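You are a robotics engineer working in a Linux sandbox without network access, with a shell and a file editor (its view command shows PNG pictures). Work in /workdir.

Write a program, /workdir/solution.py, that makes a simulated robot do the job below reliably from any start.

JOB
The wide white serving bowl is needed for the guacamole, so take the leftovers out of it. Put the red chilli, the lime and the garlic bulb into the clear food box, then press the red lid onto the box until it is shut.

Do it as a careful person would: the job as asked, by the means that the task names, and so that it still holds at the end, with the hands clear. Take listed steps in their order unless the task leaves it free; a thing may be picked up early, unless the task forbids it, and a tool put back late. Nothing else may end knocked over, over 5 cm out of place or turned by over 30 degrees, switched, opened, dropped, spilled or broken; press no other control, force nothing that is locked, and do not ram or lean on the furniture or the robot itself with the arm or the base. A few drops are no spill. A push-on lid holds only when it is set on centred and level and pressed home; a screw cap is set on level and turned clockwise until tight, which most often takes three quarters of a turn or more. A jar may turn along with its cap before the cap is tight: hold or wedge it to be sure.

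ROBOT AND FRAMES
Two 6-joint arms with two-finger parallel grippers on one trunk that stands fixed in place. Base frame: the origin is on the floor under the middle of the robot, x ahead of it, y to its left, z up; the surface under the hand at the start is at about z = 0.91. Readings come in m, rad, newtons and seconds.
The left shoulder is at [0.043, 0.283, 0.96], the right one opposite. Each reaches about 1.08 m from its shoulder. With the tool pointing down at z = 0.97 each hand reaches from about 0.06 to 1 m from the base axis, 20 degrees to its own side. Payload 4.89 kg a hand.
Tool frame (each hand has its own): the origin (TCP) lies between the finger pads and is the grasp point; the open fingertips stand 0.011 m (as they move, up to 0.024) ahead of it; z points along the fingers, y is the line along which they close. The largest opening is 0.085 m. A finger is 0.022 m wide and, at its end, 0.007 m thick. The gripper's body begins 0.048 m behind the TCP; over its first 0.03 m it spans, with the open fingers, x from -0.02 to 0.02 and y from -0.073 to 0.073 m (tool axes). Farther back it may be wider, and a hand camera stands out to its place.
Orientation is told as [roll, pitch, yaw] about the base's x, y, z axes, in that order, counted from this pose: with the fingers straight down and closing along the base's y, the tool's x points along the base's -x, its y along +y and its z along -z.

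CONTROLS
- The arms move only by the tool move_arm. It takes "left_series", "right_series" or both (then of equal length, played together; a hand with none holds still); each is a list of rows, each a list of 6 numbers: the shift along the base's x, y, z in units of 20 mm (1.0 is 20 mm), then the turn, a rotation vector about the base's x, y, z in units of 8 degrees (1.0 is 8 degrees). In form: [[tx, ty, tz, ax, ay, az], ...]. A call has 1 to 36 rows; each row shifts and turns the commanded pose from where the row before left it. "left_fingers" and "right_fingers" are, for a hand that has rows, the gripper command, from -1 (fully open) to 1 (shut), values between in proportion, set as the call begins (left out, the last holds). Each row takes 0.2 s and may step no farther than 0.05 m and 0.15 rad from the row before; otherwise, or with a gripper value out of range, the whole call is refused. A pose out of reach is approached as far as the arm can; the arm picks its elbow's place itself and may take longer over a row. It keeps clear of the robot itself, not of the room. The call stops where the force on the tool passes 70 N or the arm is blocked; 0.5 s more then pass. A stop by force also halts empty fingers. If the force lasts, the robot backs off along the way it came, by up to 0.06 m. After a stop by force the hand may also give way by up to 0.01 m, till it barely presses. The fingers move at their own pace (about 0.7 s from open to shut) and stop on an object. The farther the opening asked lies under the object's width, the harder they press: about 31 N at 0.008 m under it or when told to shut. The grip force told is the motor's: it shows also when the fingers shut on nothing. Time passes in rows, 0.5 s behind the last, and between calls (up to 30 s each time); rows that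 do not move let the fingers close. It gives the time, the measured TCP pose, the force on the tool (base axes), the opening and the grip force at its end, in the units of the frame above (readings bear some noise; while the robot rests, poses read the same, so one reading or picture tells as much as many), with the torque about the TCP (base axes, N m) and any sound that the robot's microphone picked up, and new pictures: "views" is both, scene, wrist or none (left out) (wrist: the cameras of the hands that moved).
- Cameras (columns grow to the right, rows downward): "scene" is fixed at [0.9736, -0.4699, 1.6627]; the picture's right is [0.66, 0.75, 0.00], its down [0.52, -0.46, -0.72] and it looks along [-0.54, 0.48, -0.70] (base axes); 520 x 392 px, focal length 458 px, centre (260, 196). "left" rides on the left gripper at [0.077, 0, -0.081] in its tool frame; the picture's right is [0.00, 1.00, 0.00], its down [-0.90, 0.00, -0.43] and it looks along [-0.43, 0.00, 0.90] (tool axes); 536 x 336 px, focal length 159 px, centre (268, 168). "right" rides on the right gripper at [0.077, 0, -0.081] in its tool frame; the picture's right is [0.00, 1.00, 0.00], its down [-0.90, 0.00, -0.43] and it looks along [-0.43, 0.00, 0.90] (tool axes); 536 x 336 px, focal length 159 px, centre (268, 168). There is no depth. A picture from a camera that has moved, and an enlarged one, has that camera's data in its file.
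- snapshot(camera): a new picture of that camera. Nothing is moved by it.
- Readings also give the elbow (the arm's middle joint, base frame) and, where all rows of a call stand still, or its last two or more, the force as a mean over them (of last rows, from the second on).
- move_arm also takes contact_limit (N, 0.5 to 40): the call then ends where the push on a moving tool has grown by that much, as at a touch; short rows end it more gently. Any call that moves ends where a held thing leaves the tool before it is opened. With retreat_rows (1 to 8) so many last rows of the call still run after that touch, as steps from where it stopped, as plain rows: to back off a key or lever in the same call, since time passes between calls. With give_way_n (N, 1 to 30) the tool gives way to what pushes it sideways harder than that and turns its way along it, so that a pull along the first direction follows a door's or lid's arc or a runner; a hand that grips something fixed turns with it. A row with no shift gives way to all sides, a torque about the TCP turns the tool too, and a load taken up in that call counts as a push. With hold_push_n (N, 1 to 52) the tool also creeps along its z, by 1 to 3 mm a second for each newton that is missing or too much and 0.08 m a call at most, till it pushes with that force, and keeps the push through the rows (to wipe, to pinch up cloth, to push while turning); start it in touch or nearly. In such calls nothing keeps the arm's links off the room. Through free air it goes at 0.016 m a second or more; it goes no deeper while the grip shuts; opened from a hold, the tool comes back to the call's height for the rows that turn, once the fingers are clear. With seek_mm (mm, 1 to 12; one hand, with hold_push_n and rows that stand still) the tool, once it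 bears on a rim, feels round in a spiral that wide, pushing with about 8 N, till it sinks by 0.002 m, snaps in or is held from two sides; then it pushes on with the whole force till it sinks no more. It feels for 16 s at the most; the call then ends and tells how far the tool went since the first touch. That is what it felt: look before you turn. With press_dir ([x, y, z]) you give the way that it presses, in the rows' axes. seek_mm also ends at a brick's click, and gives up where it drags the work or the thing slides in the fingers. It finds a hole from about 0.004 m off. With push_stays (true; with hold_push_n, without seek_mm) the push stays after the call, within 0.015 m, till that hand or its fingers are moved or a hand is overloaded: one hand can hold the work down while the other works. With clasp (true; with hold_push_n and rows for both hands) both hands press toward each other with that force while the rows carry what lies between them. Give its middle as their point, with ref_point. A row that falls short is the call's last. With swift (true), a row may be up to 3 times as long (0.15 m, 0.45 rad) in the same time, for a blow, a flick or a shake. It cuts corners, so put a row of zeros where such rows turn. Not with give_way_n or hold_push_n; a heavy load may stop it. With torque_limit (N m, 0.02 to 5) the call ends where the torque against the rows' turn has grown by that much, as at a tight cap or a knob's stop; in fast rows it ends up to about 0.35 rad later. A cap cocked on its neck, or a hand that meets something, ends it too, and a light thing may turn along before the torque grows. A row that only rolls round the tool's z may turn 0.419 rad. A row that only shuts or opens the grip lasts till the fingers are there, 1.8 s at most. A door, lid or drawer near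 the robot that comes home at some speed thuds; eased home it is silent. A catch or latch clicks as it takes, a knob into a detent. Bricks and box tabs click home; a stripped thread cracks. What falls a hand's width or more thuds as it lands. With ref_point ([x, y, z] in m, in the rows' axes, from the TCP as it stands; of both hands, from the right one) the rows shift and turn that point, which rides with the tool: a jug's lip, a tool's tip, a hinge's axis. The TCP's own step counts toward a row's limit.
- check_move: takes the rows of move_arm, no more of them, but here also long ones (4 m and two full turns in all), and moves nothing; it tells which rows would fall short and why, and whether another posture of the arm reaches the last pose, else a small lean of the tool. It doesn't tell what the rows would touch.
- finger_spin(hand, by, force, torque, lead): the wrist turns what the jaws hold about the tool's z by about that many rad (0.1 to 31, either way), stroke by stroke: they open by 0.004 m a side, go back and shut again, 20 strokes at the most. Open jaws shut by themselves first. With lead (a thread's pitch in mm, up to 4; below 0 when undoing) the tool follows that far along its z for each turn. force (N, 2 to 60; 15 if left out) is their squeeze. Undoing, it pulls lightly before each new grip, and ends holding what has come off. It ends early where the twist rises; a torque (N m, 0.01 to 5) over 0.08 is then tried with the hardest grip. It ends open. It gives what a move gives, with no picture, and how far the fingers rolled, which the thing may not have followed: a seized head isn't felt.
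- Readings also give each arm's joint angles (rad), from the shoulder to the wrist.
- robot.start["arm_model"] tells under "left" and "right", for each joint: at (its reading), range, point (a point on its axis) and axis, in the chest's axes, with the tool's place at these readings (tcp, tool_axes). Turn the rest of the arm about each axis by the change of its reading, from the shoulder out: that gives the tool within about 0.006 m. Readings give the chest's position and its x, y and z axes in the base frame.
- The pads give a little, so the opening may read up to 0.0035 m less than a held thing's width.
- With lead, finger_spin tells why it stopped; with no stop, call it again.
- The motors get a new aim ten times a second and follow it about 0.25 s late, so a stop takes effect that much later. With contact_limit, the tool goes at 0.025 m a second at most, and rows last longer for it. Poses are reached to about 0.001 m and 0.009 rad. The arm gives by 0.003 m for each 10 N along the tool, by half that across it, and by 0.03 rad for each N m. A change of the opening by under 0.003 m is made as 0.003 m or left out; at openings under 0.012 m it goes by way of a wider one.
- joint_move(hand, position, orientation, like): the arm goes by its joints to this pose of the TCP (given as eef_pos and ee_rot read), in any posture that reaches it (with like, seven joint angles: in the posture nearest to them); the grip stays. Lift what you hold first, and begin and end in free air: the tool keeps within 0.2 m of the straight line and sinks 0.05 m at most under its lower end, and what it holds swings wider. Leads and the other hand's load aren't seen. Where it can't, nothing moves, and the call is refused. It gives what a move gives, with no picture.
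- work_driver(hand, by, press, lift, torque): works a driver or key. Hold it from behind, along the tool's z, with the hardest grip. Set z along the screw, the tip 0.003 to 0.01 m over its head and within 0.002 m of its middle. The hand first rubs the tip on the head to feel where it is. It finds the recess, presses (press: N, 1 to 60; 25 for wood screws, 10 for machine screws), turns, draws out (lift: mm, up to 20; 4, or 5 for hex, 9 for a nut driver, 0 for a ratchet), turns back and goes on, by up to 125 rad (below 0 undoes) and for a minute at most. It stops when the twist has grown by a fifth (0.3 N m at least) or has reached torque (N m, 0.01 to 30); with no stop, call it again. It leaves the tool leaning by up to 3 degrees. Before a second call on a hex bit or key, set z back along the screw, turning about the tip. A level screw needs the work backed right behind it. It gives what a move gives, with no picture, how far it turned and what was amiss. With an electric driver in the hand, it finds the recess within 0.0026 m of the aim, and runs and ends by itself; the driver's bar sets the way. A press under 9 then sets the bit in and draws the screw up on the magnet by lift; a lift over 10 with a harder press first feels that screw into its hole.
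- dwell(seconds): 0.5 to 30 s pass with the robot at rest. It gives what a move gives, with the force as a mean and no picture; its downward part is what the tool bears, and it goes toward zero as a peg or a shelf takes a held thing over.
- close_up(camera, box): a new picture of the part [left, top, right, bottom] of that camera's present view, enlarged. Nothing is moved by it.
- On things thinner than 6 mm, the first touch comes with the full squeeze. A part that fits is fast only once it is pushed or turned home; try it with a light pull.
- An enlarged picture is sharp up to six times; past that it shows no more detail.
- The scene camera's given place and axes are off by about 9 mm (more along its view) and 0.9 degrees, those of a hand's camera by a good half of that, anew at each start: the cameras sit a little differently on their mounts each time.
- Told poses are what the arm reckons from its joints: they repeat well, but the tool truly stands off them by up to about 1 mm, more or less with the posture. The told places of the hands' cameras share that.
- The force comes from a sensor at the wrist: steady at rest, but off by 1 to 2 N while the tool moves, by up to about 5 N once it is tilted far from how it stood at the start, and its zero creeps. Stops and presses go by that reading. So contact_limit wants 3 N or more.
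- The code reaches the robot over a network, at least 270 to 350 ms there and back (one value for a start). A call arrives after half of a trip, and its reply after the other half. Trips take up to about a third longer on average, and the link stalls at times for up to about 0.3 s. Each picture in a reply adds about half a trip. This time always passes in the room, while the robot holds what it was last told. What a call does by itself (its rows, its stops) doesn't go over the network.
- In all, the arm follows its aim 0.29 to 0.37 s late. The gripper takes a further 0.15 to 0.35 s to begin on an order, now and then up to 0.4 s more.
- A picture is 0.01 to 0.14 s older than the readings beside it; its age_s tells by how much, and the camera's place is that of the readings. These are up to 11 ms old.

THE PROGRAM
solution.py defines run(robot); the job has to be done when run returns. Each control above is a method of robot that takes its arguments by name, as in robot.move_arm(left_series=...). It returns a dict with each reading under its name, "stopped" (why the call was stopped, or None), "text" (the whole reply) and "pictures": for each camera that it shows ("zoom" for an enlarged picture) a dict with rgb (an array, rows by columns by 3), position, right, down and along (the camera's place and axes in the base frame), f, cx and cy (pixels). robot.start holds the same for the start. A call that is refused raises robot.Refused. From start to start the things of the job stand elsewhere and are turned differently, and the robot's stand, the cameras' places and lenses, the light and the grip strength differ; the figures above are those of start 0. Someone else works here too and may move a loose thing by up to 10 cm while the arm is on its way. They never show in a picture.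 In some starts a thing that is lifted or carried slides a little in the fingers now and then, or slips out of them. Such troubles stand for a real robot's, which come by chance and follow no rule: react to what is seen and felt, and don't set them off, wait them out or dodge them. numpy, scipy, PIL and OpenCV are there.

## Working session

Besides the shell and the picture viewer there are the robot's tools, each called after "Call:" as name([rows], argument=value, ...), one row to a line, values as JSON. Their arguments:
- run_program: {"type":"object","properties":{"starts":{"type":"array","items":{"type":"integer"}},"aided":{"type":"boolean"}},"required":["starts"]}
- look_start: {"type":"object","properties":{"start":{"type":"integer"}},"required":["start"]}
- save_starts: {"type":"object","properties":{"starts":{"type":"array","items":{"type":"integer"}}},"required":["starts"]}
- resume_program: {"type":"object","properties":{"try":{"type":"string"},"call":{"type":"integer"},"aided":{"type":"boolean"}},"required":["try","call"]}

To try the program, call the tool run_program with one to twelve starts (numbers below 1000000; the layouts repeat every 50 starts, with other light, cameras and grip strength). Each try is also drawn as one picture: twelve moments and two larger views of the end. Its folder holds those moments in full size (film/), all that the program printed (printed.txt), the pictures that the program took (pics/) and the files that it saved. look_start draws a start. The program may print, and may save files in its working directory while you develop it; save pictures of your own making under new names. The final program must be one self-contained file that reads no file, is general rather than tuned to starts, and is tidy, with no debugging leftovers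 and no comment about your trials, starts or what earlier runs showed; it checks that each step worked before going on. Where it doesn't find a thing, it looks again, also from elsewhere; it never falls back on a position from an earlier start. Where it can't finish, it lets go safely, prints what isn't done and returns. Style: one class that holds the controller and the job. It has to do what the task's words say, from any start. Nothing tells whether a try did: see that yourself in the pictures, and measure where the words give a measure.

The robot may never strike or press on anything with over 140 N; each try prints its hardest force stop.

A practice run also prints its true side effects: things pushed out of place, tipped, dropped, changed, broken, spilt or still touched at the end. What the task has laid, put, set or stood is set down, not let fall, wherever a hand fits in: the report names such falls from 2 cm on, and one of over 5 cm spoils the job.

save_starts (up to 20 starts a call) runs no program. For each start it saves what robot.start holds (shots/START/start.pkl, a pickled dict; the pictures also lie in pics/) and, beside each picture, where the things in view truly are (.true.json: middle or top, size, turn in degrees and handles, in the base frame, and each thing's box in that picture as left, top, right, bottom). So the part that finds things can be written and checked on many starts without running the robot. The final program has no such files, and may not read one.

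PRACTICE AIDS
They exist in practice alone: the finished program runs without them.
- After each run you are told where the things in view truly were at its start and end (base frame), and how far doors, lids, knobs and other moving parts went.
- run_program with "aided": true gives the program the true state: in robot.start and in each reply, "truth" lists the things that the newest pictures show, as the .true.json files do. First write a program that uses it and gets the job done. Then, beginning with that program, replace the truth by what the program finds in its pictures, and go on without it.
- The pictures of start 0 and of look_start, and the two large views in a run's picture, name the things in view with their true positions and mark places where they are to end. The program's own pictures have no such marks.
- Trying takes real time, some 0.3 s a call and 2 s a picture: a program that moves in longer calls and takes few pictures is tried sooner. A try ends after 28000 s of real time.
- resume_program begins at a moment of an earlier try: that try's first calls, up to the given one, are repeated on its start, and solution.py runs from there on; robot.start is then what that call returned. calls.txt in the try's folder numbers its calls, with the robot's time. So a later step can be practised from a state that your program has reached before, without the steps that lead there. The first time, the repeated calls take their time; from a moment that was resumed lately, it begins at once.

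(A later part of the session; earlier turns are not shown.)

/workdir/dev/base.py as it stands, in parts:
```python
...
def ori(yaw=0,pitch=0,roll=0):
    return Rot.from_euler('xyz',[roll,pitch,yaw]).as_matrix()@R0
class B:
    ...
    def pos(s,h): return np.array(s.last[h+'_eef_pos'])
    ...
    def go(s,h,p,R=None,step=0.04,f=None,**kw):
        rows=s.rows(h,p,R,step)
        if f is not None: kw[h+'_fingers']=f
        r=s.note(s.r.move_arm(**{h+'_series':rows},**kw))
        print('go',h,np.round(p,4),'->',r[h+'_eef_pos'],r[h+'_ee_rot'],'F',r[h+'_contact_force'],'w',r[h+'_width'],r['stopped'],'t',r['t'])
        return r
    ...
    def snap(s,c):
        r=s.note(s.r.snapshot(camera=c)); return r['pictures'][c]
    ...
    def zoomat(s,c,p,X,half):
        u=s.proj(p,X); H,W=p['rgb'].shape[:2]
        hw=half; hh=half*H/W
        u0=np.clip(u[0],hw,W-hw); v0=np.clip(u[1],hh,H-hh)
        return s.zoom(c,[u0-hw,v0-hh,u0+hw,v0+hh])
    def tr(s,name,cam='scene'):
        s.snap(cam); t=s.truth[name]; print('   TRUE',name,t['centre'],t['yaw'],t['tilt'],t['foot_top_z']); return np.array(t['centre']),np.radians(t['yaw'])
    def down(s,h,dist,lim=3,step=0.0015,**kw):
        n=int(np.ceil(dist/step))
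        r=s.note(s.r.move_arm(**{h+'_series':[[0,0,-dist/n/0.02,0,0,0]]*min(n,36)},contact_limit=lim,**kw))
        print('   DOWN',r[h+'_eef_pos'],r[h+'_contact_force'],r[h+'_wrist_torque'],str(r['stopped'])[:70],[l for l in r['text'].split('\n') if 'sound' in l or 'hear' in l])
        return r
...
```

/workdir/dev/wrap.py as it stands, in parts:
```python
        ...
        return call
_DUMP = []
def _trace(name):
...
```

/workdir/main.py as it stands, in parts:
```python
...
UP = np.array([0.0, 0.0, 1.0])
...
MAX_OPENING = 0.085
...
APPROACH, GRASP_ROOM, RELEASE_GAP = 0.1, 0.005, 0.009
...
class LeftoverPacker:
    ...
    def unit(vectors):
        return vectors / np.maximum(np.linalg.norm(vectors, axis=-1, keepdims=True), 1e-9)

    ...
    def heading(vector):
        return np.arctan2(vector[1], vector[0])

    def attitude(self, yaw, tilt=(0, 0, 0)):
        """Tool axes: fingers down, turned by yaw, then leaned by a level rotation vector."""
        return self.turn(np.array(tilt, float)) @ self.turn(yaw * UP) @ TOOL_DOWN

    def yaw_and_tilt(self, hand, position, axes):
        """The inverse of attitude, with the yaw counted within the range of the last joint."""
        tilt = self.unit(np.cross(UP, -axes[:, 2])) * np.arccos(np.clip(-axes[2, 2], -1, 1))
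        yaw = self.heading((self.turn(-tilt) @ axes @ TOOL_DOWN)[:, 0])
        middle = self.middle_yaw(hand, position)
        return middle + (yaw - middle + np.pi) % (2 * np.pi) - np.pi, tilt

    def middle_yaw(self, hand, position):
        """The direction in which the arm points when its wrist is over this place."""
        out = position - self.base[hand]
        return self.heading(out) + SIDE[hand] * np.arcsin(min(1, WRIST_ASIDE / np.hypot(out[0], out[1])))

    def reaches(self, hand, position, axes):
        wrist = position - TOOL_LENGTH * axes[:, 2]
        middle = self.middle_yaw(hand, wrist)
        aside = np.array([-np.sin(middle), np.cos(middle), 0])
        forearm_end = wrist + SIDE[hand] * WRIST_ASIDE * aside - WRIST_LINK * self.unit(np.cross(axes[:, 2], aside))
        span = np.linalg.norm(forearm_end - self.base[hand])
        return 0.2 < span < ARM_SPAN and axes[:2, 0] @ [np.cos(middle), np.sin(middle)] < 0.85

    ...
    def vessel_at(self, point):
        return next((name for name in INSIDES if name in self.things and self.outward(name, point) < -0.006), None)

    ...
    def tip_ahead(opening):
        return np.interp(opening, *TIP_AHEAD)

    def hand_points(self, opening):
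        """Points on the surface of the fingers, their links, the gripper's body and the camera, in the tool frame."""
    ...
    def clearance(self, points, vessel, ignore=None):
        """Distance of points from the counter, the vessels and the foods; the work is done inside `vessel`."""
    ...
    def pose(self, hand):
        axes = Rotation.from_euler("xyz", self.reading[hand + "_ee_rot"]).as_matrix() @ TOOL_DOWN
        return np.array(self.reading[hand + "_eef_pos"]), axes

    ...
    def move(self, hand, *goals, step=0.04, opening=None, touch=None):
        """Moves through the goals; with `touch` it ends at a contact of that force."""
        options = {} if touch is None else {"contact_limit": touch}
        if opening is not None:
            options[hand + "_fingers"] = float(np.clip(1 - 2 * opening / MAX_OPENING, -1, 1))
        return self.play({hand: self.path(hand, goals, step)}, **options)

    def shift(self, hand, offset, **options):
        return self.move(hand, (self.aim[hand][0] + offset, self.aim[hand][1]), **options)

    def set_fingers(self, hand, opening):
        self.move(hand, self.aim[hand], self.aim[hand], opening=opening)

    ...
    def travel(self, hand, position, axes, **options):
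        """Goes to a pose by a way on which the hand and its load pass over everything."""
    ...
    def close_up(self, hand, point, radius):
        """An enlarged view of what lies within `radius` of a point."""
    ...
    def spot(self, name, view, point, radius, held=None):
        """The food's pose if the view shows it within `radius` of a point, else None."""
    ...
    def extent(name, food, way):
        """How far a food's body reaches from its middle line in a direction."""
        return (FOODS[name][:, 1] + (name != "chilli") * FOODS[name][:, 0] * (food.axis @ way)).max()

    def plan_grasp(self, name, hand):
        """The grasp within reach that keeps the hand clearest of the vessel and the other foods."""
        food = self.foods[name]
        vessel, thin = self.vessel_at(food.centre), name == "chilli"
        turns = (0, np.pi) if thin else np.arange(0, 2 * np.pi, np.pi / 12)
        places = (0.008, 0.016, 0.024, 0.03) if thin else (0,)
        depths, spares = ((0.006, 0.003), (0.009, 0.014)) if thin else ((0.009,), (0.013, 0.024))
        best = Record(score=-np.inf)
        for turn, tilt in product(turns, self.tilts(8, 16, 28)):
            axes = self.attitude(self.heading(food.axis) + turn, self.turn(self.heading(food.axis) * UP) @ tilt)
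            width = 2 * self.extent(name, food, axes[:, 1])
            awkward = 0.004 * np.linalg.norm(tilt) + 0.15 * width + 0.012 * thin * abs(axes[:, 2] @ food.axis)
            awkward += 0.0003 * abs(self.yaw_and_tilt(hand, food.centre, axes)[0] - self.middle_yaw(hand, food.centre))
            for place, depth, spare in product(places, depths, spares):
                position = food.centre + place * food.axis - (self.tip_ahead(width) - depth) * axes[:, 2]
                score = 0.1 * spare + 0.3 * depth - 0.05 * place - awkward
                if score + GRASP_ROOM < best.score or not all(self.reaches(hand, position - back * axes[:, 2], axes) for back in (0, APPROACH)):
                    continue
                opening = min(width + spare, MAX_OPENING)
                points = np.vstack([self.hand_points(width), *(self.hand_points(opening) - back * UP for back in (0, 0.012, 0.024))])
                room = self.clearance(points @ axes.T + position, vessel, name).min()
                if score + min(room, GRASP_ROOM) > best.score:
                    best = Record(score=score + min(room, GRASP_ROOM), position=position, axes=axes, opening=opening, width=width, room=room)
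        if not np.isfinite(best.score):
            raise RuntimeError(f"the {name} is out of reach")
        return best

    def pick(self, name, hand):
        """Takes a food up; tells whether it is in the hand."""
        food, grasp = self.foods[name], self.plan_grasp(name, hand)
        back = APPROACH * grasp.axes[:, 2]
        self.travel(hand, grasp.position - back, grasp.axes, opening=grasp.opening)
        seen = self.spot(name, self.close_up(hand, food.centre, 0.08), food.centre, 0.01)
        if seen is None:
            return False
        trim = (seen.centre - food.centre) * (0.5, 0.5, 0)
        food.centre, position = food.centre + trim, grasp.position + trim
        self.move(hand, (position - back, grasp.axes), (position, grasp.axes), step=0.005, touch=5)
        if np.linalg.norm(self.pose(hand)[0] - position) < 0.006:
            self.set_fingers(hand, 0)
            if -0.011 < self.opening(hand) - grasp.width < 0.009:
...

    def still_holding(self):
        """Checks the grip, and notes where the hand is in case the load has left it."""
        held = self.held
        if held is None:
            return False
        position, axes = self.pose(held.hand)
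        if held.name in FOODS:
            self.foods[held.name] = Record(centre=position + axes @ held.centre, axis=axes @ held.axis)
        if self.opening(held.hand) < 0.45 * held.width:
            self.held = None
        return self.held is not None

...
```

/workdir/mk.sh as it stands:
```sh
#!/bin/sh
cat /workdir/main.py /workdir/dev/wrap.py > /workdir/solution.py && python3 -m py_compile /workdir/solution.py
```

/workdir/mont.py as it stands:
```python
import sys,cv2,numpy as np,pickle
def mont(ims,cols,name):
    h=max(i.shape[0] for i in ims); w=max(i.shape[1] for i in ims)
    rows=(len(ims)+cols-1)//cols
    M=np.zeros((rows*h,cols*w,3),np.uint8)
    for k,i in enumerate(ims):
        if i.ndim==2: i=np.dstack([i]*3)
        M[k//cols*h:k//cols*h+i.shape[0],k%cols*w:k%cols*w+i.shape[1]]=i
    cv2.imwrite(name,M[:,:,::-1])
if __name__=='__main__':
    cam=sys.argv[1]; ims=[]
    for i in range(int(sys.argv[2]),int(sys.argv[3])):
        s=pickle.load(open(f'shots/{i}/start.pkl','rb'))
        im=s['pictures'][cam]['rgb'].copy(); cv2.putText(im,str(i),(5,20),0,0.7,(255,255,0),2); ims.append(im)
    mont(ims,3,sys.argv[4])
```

```bash
cd /workdir && cut -c1-260 runs/009_start0/log.txt | head -75; wc -l main.py
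```

```text
      TRUE chilli ([0.694, 0.204, 0.928], -108.0, 13)
      TRUE food box ([0.652, -0.096, 0.94], 95.0, 0)
      TRUE lime ([0.665, 0.227, 0.941], -34.0, 0)
      TRUE garlic bulb ([0.645, 0.183, 0.948], -41.0, 41)
      TRUE serving bowl ([0.69, 0.2, 0.96], -90.0, 0)
      TRUE lid ([0.63, -0.341, 0.918], -90.0, 0)
    #1 t=3.1 l rows=11 [0.5594, 0.2405, 1.17] [0.0, -0.002, -1.399] w=0.0851 F=[0.3, 0.5, 0.2]  
    #4 t=7.1 l rows=11 [0.5195, 0.2, 1.0996] [0.002, 0.003, -0.002] w=0.0851 F=[0.5, 0.7, 0.0]  
    #7 t=11.3 l rows=11 [0.5586, 0.2402, 1.1195] [0.003, 0.004, 1.4] w=0.0851 F=[0.1, 0.6, -0.1]  
  = calibrate left -> True
  = calibrate right -> True
  = fit_outline box -> {position=[0.6519, -0.0941, 0.968] axes=R(h=95.0,z=[0.0, 0.0, 1.0]) sure=False}
  = fit_outline bowl -> {position=[0.6891, 0.2008, 1.009] axes=R(h=0.0,z=[0.0, 0.0, 1.0]) sure=False}
  = fit_outline lid -> {position=[0.6315, -0.3396, 0.91] axes=R(h=90.0,z=[0.0, 0.0, 1.0]) sure=True}
> pack (chilli) #9
> find_food (chilli,bowl) #9
    #10 t=19.6 l rows=6 [0.6976, 0.2567, 1.107] [0.003, 0.003, 1.396] w=0.0851 F=[0.3, 0.7, -0.5]  
  = fit_outline bowl -> {position=[0.6921, 0.2006, 1.009] axes=R(h=-0.1,z=[0.0, 0.0, 1.0]) sure=True}
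  = spot chilli -> {centre=[0.6896, 0.1964, 0.9267] axis=[-0.3308, -0.9436, -0.0149] error=0.0003}
  = spot lime -> {centre=[0.6671, 0.2242, 0.9408] axis=[-0.8301, 0.5574, -0.0159] error=0.0005}
  = spot garlic bulb -> {centre=[0.6389, 0.1819, 0.9518] axis=[-0.6406, 0.7678, 0.0] error=0.0010}
  = find_food chilli -> None
> pick (chilli,left) #12
  = plan_grasp chilli -> {score=-0.0079 position=[0.6894, 0.188, 0.9452] axes=R(h=-109.3,z=[-0.13, 0.05, -0.99]) opening=0.0270 width=0.0180 room=-0.0064}
    #13 t=25.4 r rows=11 [0.4208, -0.5609, 1.1895] [0.0, -0.002, 0.0] w=0.0851 F=[-0.5, -0.3, 0.2]  
    #14 t=28.0 l rows=5 [0.7008, 0.183, 1.0436] [0.139, 0.0, 1.236] w=0.0268 F=[0.5, -0.4, 0.5]  
  = spot chilli -> {centre=[0.6885, 0.1943, 0.9267] axis=[-0.3436, -0.939, -0.011] error=0.0007}
      TRUE chilli ([0.691, 0.202, 0.929], -111.0, 5)
      TRUE lime ([0.664, 0.23, 0.942], -30.0, 20)
      TRUE garlic bulb ([0.644, 0.183, 0.949], -38.0, 41)
    #16 t=34.0 l rows=22 [0.6901, 0.1863, 0.9505] [0.139, 0.002, 1.237] w=0.0268 F=[1.0, 0.3, -0.3] stopped in row 22 (left hand): the force on the tool changed by as much as was asked; the commanded pose now l 
      TRUE chilli ([0.685, 0.184, 0.928], -110.0, 173)
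      TRUE garlic bulb ([0.645, 0.183, 0.948], -38.0, 42)
    #17 t=36.2 l rows=2 [0.6905, 0.1864, 0.9552] [0.136, 0.002, 1.237] w=0.0 F=[1.4, 1.1, 7.9]  
      TRUE chilli ([0.683, 0.185, 0.928], -109.0, 164)
    #18 t=38.6 l rows=2 [0.6905, 0.1864, 0.9547] [0.138, 0.002, 1.237] w=0.0268 F=[1.0, -0.2, 0.0]  
      TRUE lime ([0.663, 0.23, 0.942], -30.0, 20)
    #19 t=40.7 l rows=6 [0.7007, 0.1824, 1.0397] [0.145, -0.002, 1.229] w=0.0268 F=[0.6, -0.9, -1.0]  
  = pick chilli -> False
> find_food (chilli,bowl) #19
    #20 t=42.8 l rows=5 [0.7111, 0.2542, 1.1084] [0.0, -0.003, 1.229] w=0.0268 F=[0.8, -0.1, -0.6]  
  = fit_outline bowl -> {position=[0.6921, 0.2003, 1.009] axes=R(h=-0.1,z=[0.0, 0.0, 1.0]) sure=True}
  = spot chilli -> {centre=[0.6816, 0.183, 0.9268] axis=[-0.3134, -0.9496, -0.0062] error=0.0005}
  = spot lime -> {centre=[0.6649, 0.2288, 0.9408] axis=[0.813, -0.5818, 0.024] error=0.0005}
  = spot garlic bulb -> {centre=[0.64, 0.1815, 0.9515] axis=[0.633, -0.7742, 0.0] error=0.0013}
  = find_food chilli -> None
> pick (chilli,left) #22
  = plan_grasp chilli -> {score=-0.0126 position=[0.6772, 0.1528, 0.9447] axes=R(h=-108.3,z=[-0.26, 0.09, -0.96]) opening=0.0270 width=0.0180 room=-0.0095}
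    #23 t=47.5 l rows=6 [0.7031, 0.1443, 1.0414] [0.274, 0.0, 1.255] w=0.0268 F=[0.2, 0.8, -0.2]  
  = spot chilli -> {centre=[0.68, 0.1763, 0.9265] axis=[-0.3479, -0.9338, -0.0837] error=0.0011}
      TRUE garlic bulb ([0.645, 0.184, 0.948], -39.0, 42)
    #25 t=53.3 l rows=22 [0.6801, 0.1487, 0.9558] [0.274, -0.002, 1.255] w=0.0268 F=[0.2, 0.3, 0.2] stopped in row 22 (left hand): the force on the tool changed by as much as was asked; the commanded pose now l 
    #26 t=55.5 l rows=6 [0.7032, 0.1402, 1.04] [0.274, -0.002, 1.255] w=0.0268 F=[0.9, -0.2, 0.2]  
  = pick chilli -> False
> find_food (chilli,bowl) #26
    #27 t=57.7 l rows=6 [0.7103, 0.2541, 1.1073] [0.0, 0.002, 1.253] w=0.0268 F=[1.1, 0.5, -1.1]  
  = fit_outline bowl -> {position=[0.6919, 0.2, 1.009] axes=R(h=-0.1,z=[0.0, 0.0, 1.0]) sure=True}
  = spot chilli -> {centre=[0.6811, 0.181, 0.9267] axis=[-0.3152, -0.9485, -0.0317] error=0.0008}
  = spot lime -> {centre=[0.6647, 0.2286, 0.9407] axis=[0.8183, -0.574, 0.0299] error=0.0005}
  = spot garlic bulb -> {centre=[0.6387, 0.1825, 0.9518] axis=[0.6809, -0.7324, 0.0] error=0.0012}
  = find_food chilli -> None
> pick (chilli,left) #29
  = plan_grasp chilli -> {score=-0.0106 position=[0.6774, 0.1507, 0.9467] axes=R(h=-108.4,z=[-0.26, 0.09, -0.96]) opening=0.0270 width=0.0180 room=-0.0063}
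    #30 t=62.5 l rows=6 [0.704, 0.1413, 1.0426] [0.277, 0.0, 1.253] w=0.0268 F=[1.1, 0.4, 0.1]  
  = spot chilli -> {centre=[0.6798, 0.175, 0.9264] axis=[-0.3507, -0.9313, -0.0983] error=0.0011}
    #32 t=68.3 l rows=22 [0.6807, 0.147, 0.9572] [0.276, 0.0, 1.255] w=0.0268 F=[0.5, 0.4, 0.7] stopped in row 22 (left hand): the force on the tool changed by as much as was asked; the commanded pose now l 
    #33 t=70.5 l rows=6 [0.7045, 0.1387, 1.0421] [0.276, 0.0, 1.253] w=0.0268 F=[0.5, -0.7, 0.5]  
  = pick chilli -> False
> find_food (chilli,bowl) #33
    #34 t=72.7 l rows=6 [0.7117, 0.2533, 1.1075] [-0.002, -0.001, 1.253] w=0.0268 F=[0.4, 0.2, 0.2]  
  = fit_outline bowl -> {position=[0.692, 0.2, 1.009] axes=R(h=-0.1,z=[0.0, 0.0, 1.0]) sure=True}
  = spot chilli -> {centre=[0.6817, 0.1831, 0.9268] axis=[-0.31, -0.9507, -0.0072] error=0.0006}
  = spot lime -> {centre=[0.6646, 0.2283, 0.9407] axis=[0.809, -0.5868, 0.0349] error=0.0006}
  = spot garlic bulb -> {centre=[0.6388, 0.1825, 0.952] axis=[-0.7293, 0.6842, 0.0] error=0.0012}
  = find_food chilli -> None
1009 main.py
```

```bash
cd /workdir && ls runs/009_start0/pics | head -24 | tr '\n' ' '; ls runs/009_start0/film; cat m.py; grep -n "stopped in row" runs/009_start0/calls.txt | head -2; sed -n 14,18p runs/009_start0/calls.txt | cut -c1-600
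```

```text
000_left.json 000_left.png 000_right.json 000_right.png 000_scene.json 000_scene.png 002_left.json 002_left.png 003_right.json 003_right.png 006_left.json 006_left.png 007_right.json 007_right.png 009_left.json 009_left.png 010_right.json 010_right.png 013_zoom.json 013_zoom.png 014_zoom.json 014_zoom.png 018_zoom.json 018_zoom.png 00_0s.png
01_20s.png
02_25s.png
03_41s.png
04_53s.png
05_59s.png
06_74s.png
07_80s.png
08_93s.png
09_104s.png
10_110s.png
11_126s.png
import sys,cv2
from mont import mont
ims=[]
for f in sys.argv[3:]:
    im=cv2.imread(f)[:,:,::-1].copy(); cv2.putText(im,f.split('/')[-1][:-4],(5,15),0,0.5,(255,255,0),1); ims.append(im)
mont(ims,int(sys.argv[2]),sys.argv[1])
14 28.0 s move_arm
15 28.3 s close_up
16 34.0 s move_arm
17 36.2 s move_arm
18 38.6 s move_arm
```

```bash
cd /workdir && ls runs/009_start0/pics | grep png | tail -n +10 | head -12 | tr '\n' ' '; P=runs/009_start0/pics; python3 - <<'EOF'
import cv2,glob,numpy as np
fs=sorted(glob.glob('/workdir/runs/009_start0/pics/*_zoom.png'))
ims=[cv2.convertScaleAbs(cv2.imread(fs[i]),alpha=1.5) for i in (1,2,4,5)]
print([i.shape for i in ims])
ims=[cv2.resize(i,(700,439)) for i in ims]
cv2.imwrite('/workdir/v/a.png',np.vstack([np.hstack(ims[:2]),np.hstack(ims[2:])]))
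EOF
```

```text
013_zoom.png 014_zoom.png 018_zoom.png 026_zoom.png 027_zoom.png 030_zoom.png 035_zoom.png 036_zoom.png 039_zoom.png 044_zoom.png 045_zoom.png 048_zoom.png [(336, 536, 3), (336, 536, 3), (336, 536, 3), (336, 536, 3)]
```

View /workdir/v/a.png

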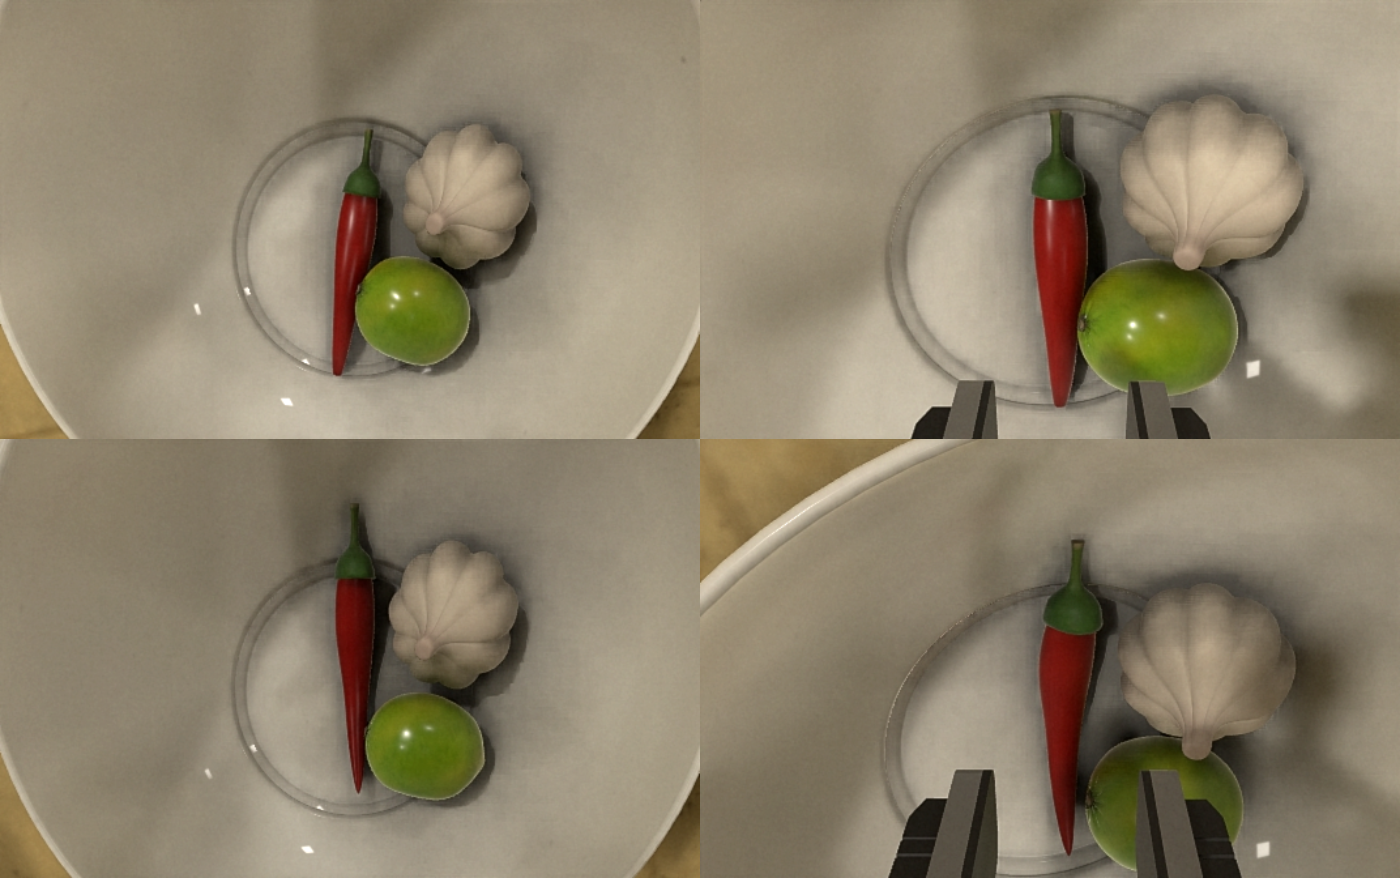

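```bash
cd /workdir && python3 - <<'EOF'
s=open('main.py').read()
a=s.index('    def plan_grasp(self, name, hand):'); b=s.index('    def still_holding(self):')
s=s[:a]+'''    def plan_grasp(self, name, hand):
        """The grasp within reach that keeps the hand clearest of the vessel and the other foods."""
        food = self.foods[name]
        vessel, thin, ahead = self.vessel_at(food.centre), name == "chilli", self.heading(food.axis)
        if thin:
            turns, tilts = (0, np.pi), np.radians([*product((0, -8, 8, -15, 15, -20, 20), (0, -10, 10, -25, 25), (0,))])
            holds = [*product((0.002, 0.01, 0.018, 0.026), (0.006, 0.003), (0.009, 0.014), (0, -0.3, 0.3))]
        else:
            turns, tilts = np.arange(0, 2 * np.pi, np.pi / 12), self.tilts(8, 16, 28)
            holds = [*product((0,), (0.009,), (0.013, 0.024), (0,))]
        best = Record(score=-np.inf)
        for turn, tilt in product(turns, tilts):
            axes = self.attitude(ahead + turn, self.turn(ahead * UP) @ tilt)
            width = 2 * self.extent(name, food, axes[:, 1])
            awkward = 0.004 * np.linalg.norm(tilt) + 0.15 * width + 0.012 * thin * abs(axes[:, 2] @ food.axis)
            awkward += 0.0003 * abs(self.yaw_and_tilt(hand, food.centre, axes)[0] - self.middle_yaw(hand, food.centre))
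            for along, depth, spare, aside in holds:
                position = food.centre + along * food.axis + axes @ (0, aside * spare, depth - self.tip_ahead(width))
                score = 0.2 * spare * (0.5 - abs(aside)) + 0.3 * depth - 0.05 * abs(along - 0.01) - awkward
                if score + GRASP_ROOM < best.score or not all(self.reaches(hand, position - back * axes[:, 2], axes) for back in (0, APPROACH)):
                    continue
                opening = min(width + spare, MAX_OPENING)
                points = np.vstack([self.hand_points(width), *(self.hand_points(opening) - back * UP for back in (0, 0.012, 0.024))])
                room = self.clearance(points @ axes.T + position, vessel, name).min()
                if score + min(room, GRASP_ROOM) > best.score:
                    best = Record(score=score + min(room, GRASP_ROOM), position=position, axes=axes, opening=opening, width=width, room=room)
        if not np.isfinite(best.score):
            raise RuntimeError(f"the {name} is out of reach")
        return best

    def pick(self, name, hand):
        """Takes a food up and tells whether it is in the hand. A chilli that is hemmed in is only drawn clear."""
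        food, grasp = self.foods[name], self.plan_grasp(name, hand)
        back = APPROACH * grasp.axes[:, 2]
        self.travel(hand, grasp.position - back, grasp.axes, opening=grasp.opening)
        seen = self.spot(name, self.close_up(hand, food.centre, 0.08), food.centre, 0.01)
        if seen is None:
            return False
        trim = (seen.centre - food.centre) * (0.5, 0.5, 0)
        food.centre, position = food.centre + trim, grasp.position + trim
        self.move(hand, (position - back, grasp.axes), (position - back / 10, grasp.axes), step=0.005, touch=5)
        self.move(hand, (position, grasp.axes), step=0.002, touch=5)
        short = (position - self.pose(hand)[0]) @ grasp.axes[:, 2]
        away = self.away_from_others(name, grasp.axes[:, 1])
        if name == "chilli" and away.any() and (grasp.room < 0 or short > 0.002):
            self.move(hand, (position + 0.008 * away, grasp.axes), (position + 0.02 * away + 0.002 * UP, grasp.axes), step=0.002, touch=8)
            self.shift(hand, -0.003 * away)
        elif short < 0.005:
            self.set_fingers(hand, 0)
            if -0.011 < self.opening(hand) - grasp.width < 0.009:
                position, axes = self.pose(hand)
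                self.held = Record(name=name, hand=hand, centre=(food.centre - position) @ axes, axis=food.axis @ axes, width=self.opening(hand))
                self.shift(hand, -back, step=0.012)
                return self.still_holding()
            self.set_fingers(hand, grasp.opening)
        self.shift(hand, -back, step=0.015)
        return False

    def away_from_others(self, name, line):
        """The level direction along a line that leads a food away from those close beside it; zero if there are none."""
        aways = [self.foods[name].centre - food.centre for food in self.foods.values()]
        line = self.unit(line * (1, 1, 0))
        return line * np.sign(sum(np.sign(away @ line) for away in aways if abs(away @ line) < 0.052 and np.linalg.norm(away) < 0.08))

'''+s[b:]
open('main.py','w').write(s)
EOF
sed -i "s/\[:110\]/[:60] + (r['stopped'] or '')[-_TAIL:]/; s/^_DUMP = \[\]/_DUMP = []; _TAIL = 150/" dev/wrap.py; ./mk.sh; cd dev; python3 t9.py | grep chilli
```

```text
Traceback (most recent call last):
  File "/workdir/dev/t9.py", line 9, in <module>
    print(n,h,'grasp',round(time.time()-t,1),np.round(g.position-f.centre,4),round(np.degrees(y)),np.round(np.degrees(tl)),round(g.opening,3),round(g.width,3),'room',round(g.room,4),np.round(P.way_out(n),4))
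                                                                                                                                                                                               ^^^^^^^^^
AttributeError: 'LeftoverPacker' object has no attribute 'way_out'
```

Call:
run_program(starts=[0], aided=true)

```text
start 0: the program crashed; ended at 218 s after 99 calls; force stops 0; side effects: none; picture: runs/010_start0/film.png
truly, at the start (base frame, m): chilli middle [0.694, 0.204, 0.928], turned -108.0 degrees; food box middle [0.652, -0.096, 0.94], turned 95.0 degrees; lime middle [0.665, 0.227, 0.941], turned -34.0 degrees; garlic bulb middle [0.645, 0.183, 0.948], turned -41.0 degrees; lid middle [0.63, -0.341, 0.918], turned -90.0 degrees; serving bowl middle [0.69, 0.2, 0.96], turned -90.0 degrees; black phone middle [0.828, -0.254, 0.914], turned -85.0 degrees
truly, at the end (base frame, m): chilli middle [0.694, 0.193, 0.925], turned -103.0 degrees; food box middle [0.652, -0.096, 0.94], turned 95.0 degrees; lime middle [0.663, 0.226, 0.941], turned -45.0 degrees; garlic bulb middle [0.643, 0.186, 0.948], turned -33.0 degrees; serving bowl middle [0.689, 0.199, 0.96], turned -94.0 degrees; dab of avocado pulp middle [0.972, 0.124, 0.938], turned -90.0 degrees; potato masher middle [0.71, 0.57, 0.94], turned -90.0 degrees; lid middle [0.63, -0.341, 0.918], turned -90.0 degrees; scored avocado cube middle [0.955, -0.011, 0.95], turned 103.0 degrees; blue glass mixing bowl middle [1.057, 0.131, 0.964], turned -90.0 degrees; scored avocado cube middle [0.944, -0.036, 0.951], turned 103.0 degrees; scored avocado cube middle [0.942, -0.059, 0.953], turned 103.0 degrees; scored avocado cube middle [0.975, -0.03, 0.95], turned 103.0 degrees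; avocado cube middle [1.075, 0.151, 0.935], turned -65.0 degrees; scored avocado cube middle [0.947, -0.08, 0.956], turned 103.0 degrees; big avocado half middle [0.964, -0.053, 0.955], turned 103.0 degrees
sim time 216.6 calls 99
Traceback (most recent call last):
  File "solution.py", line 1067, in run
    packer.run()
    ~~~~~~~~~~^^
  File "solution.py", line 1006, in run
    self.pack(name)
    ~~~~~~~~~^^^^^^
  File "solution.py", line 1053, in outer
    out = inner(self, *a, **k)
  File "solution.py", line 975, in pack
    raise RuntimeError(f"the {name} could not be moved")
RuntimeError: the chilli could not be moved
```

```bash
cd /workdir && sed -n '/> pick/,$p' runs/010_start0/log.txt | grep -v "spot lime\|spot garlic\|fit_outline\|find_food\|TRUE serving" | cut -c1-330 | head -48
```

```text
> pick (chilli,left) #12
  = plan_grasp chilli -> {score=-0.0059 position=[0.6932, 0.1767, 0.946] axes=R(h=70.6,z=[-0.32, 0.11, -0.94]) opening=0.0270 width=0.0180 room=-0.0020}
    #13 t=28.1 r rows=11 [0.4205, -0.5605, 1.19] [0.0, -0.002, -0.002] w=0.0851 F=[-0.1, -0.1, -0.3]  
    #14 t=35.4 l rows=29 [0.7232, 0.1649, 1.0385] [-0.349, -0.002, -1.907] w=0.0268 F=[0.7, -0.3, 0.0]  
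  = spot chilli -> {centre=[0.6888, 0.1988, 0.9266] axis=[-0.35, -0.9367, -0.0029] error=0.0011}
    #16 t=40.8 l rows=19 [0.6942, 0.1763, 0.954] [-0.349, -0.002, -1.906] w=0.0268 F=[0.2, -0.9, -0.2]  
      TRUE chilli ([0.694, 0.202, 0.925], -109.0, 7)
      TRUE lime ([0.665, 0.227, 0.941], -34.0, 1)
      TRUE garlic bulb ([0.645, 0.184, 0.948], -41.0, 43)
    #17 t=43.0 l rows=5 [0.6925, 0.1775, 0.9472] [-0.347, -0.002, -1.906] w=0.0268 F=[0.9, -0.3, 0.4] stopped in row 5 (left hand): the force on the tool changed  row 5 (left hand): the force on the tool changed by as much as was asked; the commanded pose now lies on the row's line, as far along as the tool got 
      TRUE chilli ([0.708, 0.202, 0.942], -98.0, 33)
      TRUE lime ([0.675, 0.222, 0.942], -37.0, 8)
      TRUE garlic bulb ([0.651, 0.185, 0.948], -44.0, 47)
    #18 t=44.9 l rows=11 [0.6973, 0.1761, 0.9474] [-0.346, -0.002, -1.906] w=0.0275 F=[5.9, -2.2, 9.3] stopped in row 5 (left hand): the force on the tool changed  row 5 (left hand): the force on the tool changed by as much as was asked; the commanded pose now lies on the row's line, as far along as the tool got ['heard: thud']
      TRUE chilli ([0.694, 0.193, 0.925], -103.0, 93)
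      TRUE lime ([0.666, 0.227, 0.941], -41.0, 0)
      TRUE garlic bulb ([0.643, 0.188, 0.948], -35.0, 39)
    #19 t=46.1 l rows=1 [0.695, 0.1766, 0.9474] [-0.344, -0.002, -1.908] w=0.0272 F=[2.3, -0.9, 2.9]  
    #20 t=48.4 l rows=7 [0.726, 0.1653, 1.0395] [-0.347, -0.002, -1.908] w=0.0268 F=[1.2, 0.1, -0.2]  
  = pick chilli -> False
    #21 t=50.4 l rows=5 [0.6724, 0.1472, 1.1076] [0.004, -0.005, -1.906] w=0.0268 F=[0.8, 1.0, -0.4]  
    #24 t=52.6 l rows=1 [0.6671, 0.1422, 1.1076] [0.002, -0.005, -1.908] w=0.0268 F=[1.0, 0.3, -0.4]  
  = spot chilli -> {centre=[0.6907, 0.214, 0.927] axis=[0.1077, 0.9936, -0.0329] error=0.0018}
> pick (chilli,left) #26
  = plan_grasp chilli -> {score=-0.0175 position=[0.6965, 0.2428, 0.9447] axes=R(h=-96.2,z=[-0.02, -0.17, -0.98]) opening=0.0270 width=0.0180 room=-0.0133}
    #27 t=64.9 l rows=28 [0.6977, 0.2589, 1.0438] [0.002, 0.171, 1.464] w=0.0268 F=[0.2, -0.1, 0.0]  
  = spot chilli -> {centre=[0.692, 0.2131, 0.9271] axis=[0.1238, 0.992, -0.0237] error=0.0020}
    #29 t=69.7 l rows=20 [0.6976, 0.2476, 0.9796] [0.002, 0.171, 1.463] w=0.0268 F=[1.1, 0.6, 1.7] stopped in row 17 (left hand): the force on the tool changedrow 17 (left hand): the force on the tool changed by as much as was asked; the commanded pose now lies on the row's line, as far along as the tool got 
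    #30 t=71.3 l rows=18 [0.6976, 0.2477, 0.9795] [0.002, 0.171, 1.463] w=0.0268 F=[0.8, 0.8, 1.9] stopped in row 3 (left hand): the force on the tool changed  row 3 (left hand): the force on the tool changed by as much as was asked; the commanded pose now lies on the row's line, as far along as the tool got 
    #31 t=73.1 l rows=26 [0.6984, 0.2475, 0.9793] [0.002, 0.171, 1.463] w=0.0272 F=[0.6, 1.1, 3.1] stopped in row 5 (left hand): the force on the tool changed  row 5 (left hand): the force on the tool changed by as much as was asked; the commanded pose now lies on the row's line, as far along as the tool got 
    #32 t=74.2 l rows=1 [0.6947, 0.2479, 0.9789] [0.001, 0.171, 1.464] w=0.0272 F=[2.4, 0.7, 2.8]  
      TRUE garlic bulb ([0.643, 0.188, 0.948], -34.0, 39)
    #33 t=76.6 l rows=7 [0.6969, 0.2648, 1.0767] [0.0, 0.171, 1.463] w=0.0268 F=[0.7, 0.5, -0.4]  
  = pick chilli -> False
    #34 t=78.0 l rows=2 [0.6926, 0.2525, 1.1076] [0.0, -0.001, 1.465] w=0.0268 F=[0.3, -0.3, -0.3]  
  = spot chilli -> {centre=[0.6908, 0.2122, 0.927] axis=[0.1004, 0.9949, -0.007] error=0.0019}
> pick (chilli,left) #36
  = plan_grasp chilli -> {score=-0.0186 position=[0.6976, 0.2377, 0.9457] axes=R(h=84.2,z=[0.0, 0.0, -1.0]) opening=0.0320 width=0.0180 room=-0.0169}
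    #37 t=90.4 l rows=25 [0.6971, 0.2362, 1.0448] [0.002, 0.0, -1.672] w=0.032 F=[0.7, 0.2, 0.3]  
  = spot chilli -> {centre=[0.6915, 0.2165, 0.9272] axis=[0.1179, 0.9848, -0.1276] error=0.0021}
    #39 t=94.9 l rows=19 [0.6979, 0.2383, 0.9853] [0.002, 0.0, -1.672] w=0.032 F=[1.2, 0.8, -0.7] stopped in row 15 (left hand): the force on the tool changedrow 15 (left hand): the force on the tool changed by as much as was asked; the commanded pose now lies on the row's line, as far along as the tool got 
    #40 t=96.5 l rows=20 [0.6977, 0.2387, 0.9848] [0.002, 0.0, -1.672] w=0.032 F=[1.3, 0.5, 0.5] stopped in row 4 (left hand): the force on the tool changed  row 4 (left hand): the force on the tool changed by as much as was asked; the commanded pose now lies on the row's line, as far along as the tool got 
      TRUE lime ([0.666, 0.227, 0.941], -41.0, 1)
    #41 t=98.2 l rows=27 [0.698, 0.2392, 0.9843] [0.0, 0.0, -1.672] w=0.032 F=[1.8, 0.8, 2.1] stopped in row 4 (left hand): the force on the tool changed  row 4 (left hand): the force on the tool changed by as much as was asked; the commanded pose now lies on the row's line, as far along as the tool got 
      TRUE lime ([0.665, 0.227, 0.941], -42.0, 2)
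      TRUE garlic bulb ([0.643, 0.187, 0.948], -34.0, 40)
    #42 t=99.4 l rows=1 [0.6953, 0.2387, 0.9841] [0.002, 0.0, -1.672] w=0.032 F=[2.3, 0.6, 2.5]  
      TRUE lime ([0.666, 0.227, 0.941], -41.0, 0)
```

```bash
cd /workdir && grep -n "TRUE serving\|#1[6-9] t" runs/010_start0/log.txt | cut -c1-100 | head; python3 - <<'EOF'
import cv2,glob,numpy as np
fs=sorted(glob.glob('/workdir/runs/010_start0/pics/*_zoom.png'))
print(fs[:7])
ims=[cv2.convertScaleAbs(cv2.imread(fs[i]),alpha=1.5) for i in (2,5)]
ims=[cv2.resize(i,(700,439)) for i in ims]
cv2.imwrite('/workdir/v/a.png',np.hstack(ims))
EOF
sed -i "s/_TAIL = 150/_TAIL = 1/; s/\[:60\] + /[:48] + /" dev/wrap.py
```

```text
5:      TRUE serving bowl ([0.69, 0.2, 0.96], -90.0, 0)
28:    #16 t=40.8 l rows=19 [0.6942, 0.1763, 0.954] [-0.349, -0.002, -1.906] w=0.0268 F=[0.2, -0.9, 
32:    #17 t=43.0 l rows=5 [0.6925, 0.1775, 0.9472] [-0.347, -0.002, -1.906] w=0.0268 F=[0.9, -0.3, 
36:      TRUE serving bowl ([0.697, 0.197, 0.96], -89.0, 0)
37:    #18 t=44.9 l rows=11 [0.6973, 0.1761, 0.9474] [-0.346, -0.002, -1.906] w=0.0275 F=[5.9, -2.2,
41:      TRUE serving bowl ([0.689, 0.199, 0.96], -94.0, 0)
42:    #19 t=46.1 l rows=1 [0.695, 0.1766, 0.9474] [-0.344, -0.002, -1.908] w=0.0272 F=[2.3, -0.9, 2
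['/workdir/runs/010_start0/pics/013_zoom.png', '/workdir/runs/010_start0/pics/014_zoom.png', '/workdir/runs/010_start0/pics/019_zoom.png', '/workdir/runs/010_start0/pics/028_zoom.png', '/workdir/runs/010_start0/pics/032_zoom.png', '/workdir/runs/010_start0/pics/033_zoom.png', '/workdir/runs/010_start0/pics/036_zoom.png']
```

View /workdir/v/a.png

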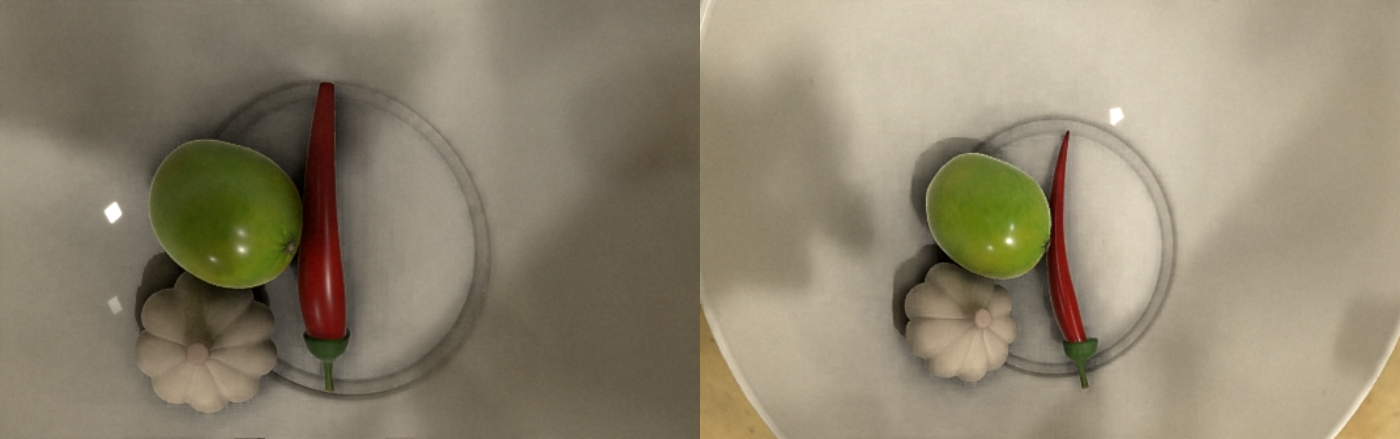

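```bash
cd /workdir && cat dev/base.py > solution.py && cat >> solution.py <<'EOF'
def run(robot):
    b=B(robot); b.last=robot.dwell(seconds=0.5); D={}
    c=np.array([0.692,0.202,0.928]); h=np.radians(-108); a=np.array([np.cos(h),np.sin(h),0]); n=np.array([-np.sin(h),np.cos(h),0])
    b.go('right',[0.42,-0.56,1.19],ori())
    for k,(ang,dist) in enumerate(((0,0.19),(30,0.2),(50,0.24))):
        t=np.radians(ang); cam=c+dist*(np.cos(t)*np.array([0,0,1])+np.sin(t)*n)
        R=Rot.from_rotvec(a*-np.radians(max(0,ang-30))).as_matrix()@ori(yaw=h+np.pi/2)
        R=Rot.from_rotvec(a*-np.radians(ang)).as_matrix()@ori(yaw=h+np.pi/2)
        b.go('left',cam-R@np.array([0.077,0,-0.081])+[0,0,0.0],R)
        p=b.snap('left'); D[f'v{k}']=b.zoomat('left',p,c,70)
    pickle.dump(D,open('d.pkl','wb'))
    R=Rot.from_rotvec(a*-np.radians(10)).as_matrix()@ori(yaw=h+np.pi)
    b.go('left',b.pos('left')+[0,0,0.05],R,f=1)
    b.go('left',c+[0,0,0.14]+0.02*n,R)
    for s in (0.02,0.0,0.04):
        tip=c+s*a+[0,0,0.022]
        b.go('left',tip-0.0246*R[:,2],R,step=0.02)
        r=b.down('left',0.032,3,0.001)
        print('TIP',s,np.round(b.pos('left')+0.0246*R[:,2],4),b.truth['chilli'])
        b.go('left',tip-0.0246*R[:,2],R,step=0.02); b.tr('chilli','left')
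EOF
echo ok
```

```text
ok
```

Call:
resume_program(try="010_start0", call=12, aided=true)

```text
start 0: the program ran to its end; ended at 61 s after 25 calls; force stops 0; side effects: none; picture: runs/011_start0/film.png
truly, at the start (base frame, m): chilli middle [0.694, 0.204, 0.928], turned -108.0 degrees; food box middle [0.652, -0.096, 0.94], turned 95.0 degrees; lime middle [0.665, 0.227, 0.941], turned -34.0 degrees; garlic bulb middle [0.645, 0.183, 0.948], turned -41.0 degrees; lid middle [0.63, -0.341, 0.918], turned -90.0 degrees; serving bowl middle [0.69, 0.2, 0.96], turned -90.0 degrees; black phone middle [0.828, -0.254, 0.914], turned -85.0 degrees
truly, at the end (base frame, m): chilli middle [0.698, 0.15, 0.93], turned -80.0 degrees; food box middle [0.652, -0.096, 0.94], turned 95.0 degrees; lime middle [0.653, 0.19, 0.942], turned -29.0 degrees; garlic bulb middle [0.657, 0.142, 0.948], turned -10.0 degrees; serving bowl middle [0.691, 0.176, 0.96], turned -66.0 degrees; third worktop cupboard drawer middle [0.635, 0.11, 0.761], slid to 0.0 (shut 0.0, open 0.34); dab of avocado pulp middle [0.972, 0.124, 0.938], turned -90.0 degrees; scored avocado cube middle [0.955, -0.011, 0.95], turned 103.0 degrees; scored avocado cube middle [0.944, -0.036, 0.951], turned 103.0 degrees; scored avocado cube middle [0.942, -0.059, 0.953], turned 103.0 degrees; scored avocado cube middle [0.975, -0.03, 0.95], turned 103.0 degrees; big avocado half middle [0.964, -0.053, 0.955], turned 103.0 degrees; blue glass mixing bowl middle [1.057, 0.131, 0.964], turned -90.0 degrees; lid middle [0.63, -0.341, 0.918], turned -90.0 degrees; potato masher middle [0.71, 0.57, 0.94], turned -90.0 degrees; black phone middle [0.828, -0.254, 0.914], turned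 -85.0 degrees
truly, parts that move: third worktop cupboard drawer slides from 0 (shut) to 340 (open) mm: 0 at the start, 0 to 0 on the way, 0 at the end
0.4201, -0.5604, 1.19] [0.011, -0.001, 0.0] F [-0.1, 0.4, 0.2] w 0.0851 None t 24.6
go left [0.7652 0.1782 1.037 ] -> [0.7656, 0.1787, 1.0374] [0.004, 0.005, -0.314] F [0.5, 0.0, 0.7] w 0.0851 None t 28.1
go left [0.812  0.163  0.9926] -> [0.7964, 0.168, 1.0086] [0.002, 0.342, -0.311] F [-2.4, 1.3, 4.3] w 0.0851 None t 30.8
go left [0.8549 0.1491 0.9712] -> [0.7959, 0.168, 1.0088] [0.0, 0.344, -0.311] F [-2.6, 1.4, 4.3] w 0.0851 None t 32.9
go left [0.7959 0.168  1.0588] -> [0.7965, 0.1682, 1.0572] [0.173, 0.002, 1.255] F [0.8, 0.0, -0.7] w 0.0 None t 37.2
go left [0.711  0.1958 1.068 ] -> [0.7107, 0.1957, 1.0682] [0.173, 0.002, 1.253] F [1.1, -0.4, 0.6] w 0.0 None t 39.0
go left [0.6899 0.1817 0.9742] -> [0.6897, 0.1818, 0.9748] [0.178, 0.002, 1.262] F [0.6, -0.1, 0.4] w 0.0 None t 41.0
   DOWN [0.69, 0.1818, 0.9705] [1.3, -0.2, 0.3] [0.02, 0.16, 0.03] stopped in row 7 (left hand): the force on the tool changed by as much []
TIP 0.02 [0.6859 0.1831 0.9463] {'name': 'chilli', 'centre': [0.703, 0.151, 0.93], 'size': [0.123, 0.018, 0.02], 'yaw': -73.0, 'tilt': 167, 'foot_top_z': [0.907, 0.953]}
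go left [0.6899 0.1817 0.9742] -> [0.69, 0.1818, 0.9741] [0.173, -0.005, 1.253] F [0.7, 0.1, 0.2] w 0.0 None t 44.4
   TRUE chilli [0.703, 0.151, 0.93] -73.0 167 [0.907, 0.953]
go left [0.6961 0.2007 0.9742] -> [0.6956, 0.2004, 0.9741] [0.176, 0.004, 1.253] F [0.9, 0.1, -0.5] w 0.0 None t 46.0
   DOWN [0.6964, 0.2006, 0.9482] [0.3, 0.3, 1.3] [-0.05, 0.02, 0.03] stopped in row 29 (left hand): the force on the tool changed by as muc []
TIP 0.0 [0.6923 0.2019 0.924 ] {'name': 'chilli', 'centre': [0.698, 0.152, 0.932], 'size': [0.123, 0.018, 0.02], 'yaw': -79.0, 'tilt': 149, 'foot_top_z': [0.901, 0.964]}
go left [0.6961 0.2007 0.9742] -> [0.6952, 0.2013, 0.974] [0.173, -0.003, 1.26] F [0.9, 0.5, 0.0] w 0.0 None t 54.0
   TRUE chilli [0.698, 0.15, 0.93] -80.0 151 [0.905, 0.955]
go left [0.6837 0.1626 0.9742] -> [0.6842, 0.1621, 0.9748] [0.176, 0.0, 1.258] F [1.0, 1.3, 0.0] w 0.0 None t 56.1
   DOWN [0.6844, 0.1619, 0.9685] [0.5, -0.1, -0.3] [0.02, 0.07, 0.01] stopped in row 9 (left hand): the force on the tool changed by as much []
TIP 0.04 [0.6803 0.1632 0.9443] {'name': 'chilli', 'centre': [0.698, 0.15, 0.93], 'size': [0.123, 0.018, 0.02], 'yaw': -80.0, 'tilt': 152, 'foot_top_z': [0.905, 0.955]}
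go left [0.6837 0.1626 0.9742] -> [0.683, 0.1629, 0.975] [0.173, -0.005, 1.258] F [0.4, -0.1, -0.7] w 0.0 None t 59.9
   TRUE chilli [0.698, 0.15, 0.93] -80.0 152 [0.905, 0.955]
```

```bash
cd /workdir && cat dev/base.py > solution.py && cat >> solution.py <<'EOF'
def run(robot):
    b=B(robot); b.last=robot.dwell(seconds=0.5); D={}
    c=np.array([0.692,0.202,0.928]); h=np.radians(-108); a=np.array([np.cos(h),np.sin(h),0]); n=np.array([-np.sin(h),np.cos(h),0])
    b.go('right',[0.42,-0.56,1.19],ori())
    R=ori(yaw=h+np.pi)
    for k,lat in enumerate((0,0.12,0.24)):
        cam=c+[0,0,0.2]+lat*n
        b.go('left',cam-R@np.array([0.077,0,-0.081]),R)
        p=b.snap('left'); D[f'v{k}']=b.zoomat('left',p,c,90)
    pickle.dump(D,open('d.pkl','wb'))
    R=Rot.from_rotvec(a*-np.radians(10)).as_matrix()@ori(yaw=h+np.pi)
    b.go('left',c+[0,0,0.14]+0.02*n,R,f=1)
    for s in (0.02,0.0,0.04,-0.045):
        tip=c+s*a+[0,0,0.022]+(0.004*n if s<0 else 0)
        b.go('left',tip-0.0246*R[:,2],R,step=0.02)
        r=b.down('left',0.034,3,0.001)
        print('TIP',s,np.round(b.pos('left')+0.0246*R[:,2],4),[b.truth['chilli'][k] for k in ('centre','yaw','tilt','foot_top_z')])
        b.go('left',tip-0.0246*R[:,2],R,step=0.02); b.tr('chilli','left')
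EOF
sed -i "s/^        print('go'/        if 0: print('go'/" solution.py
```

```text
(no output)
```

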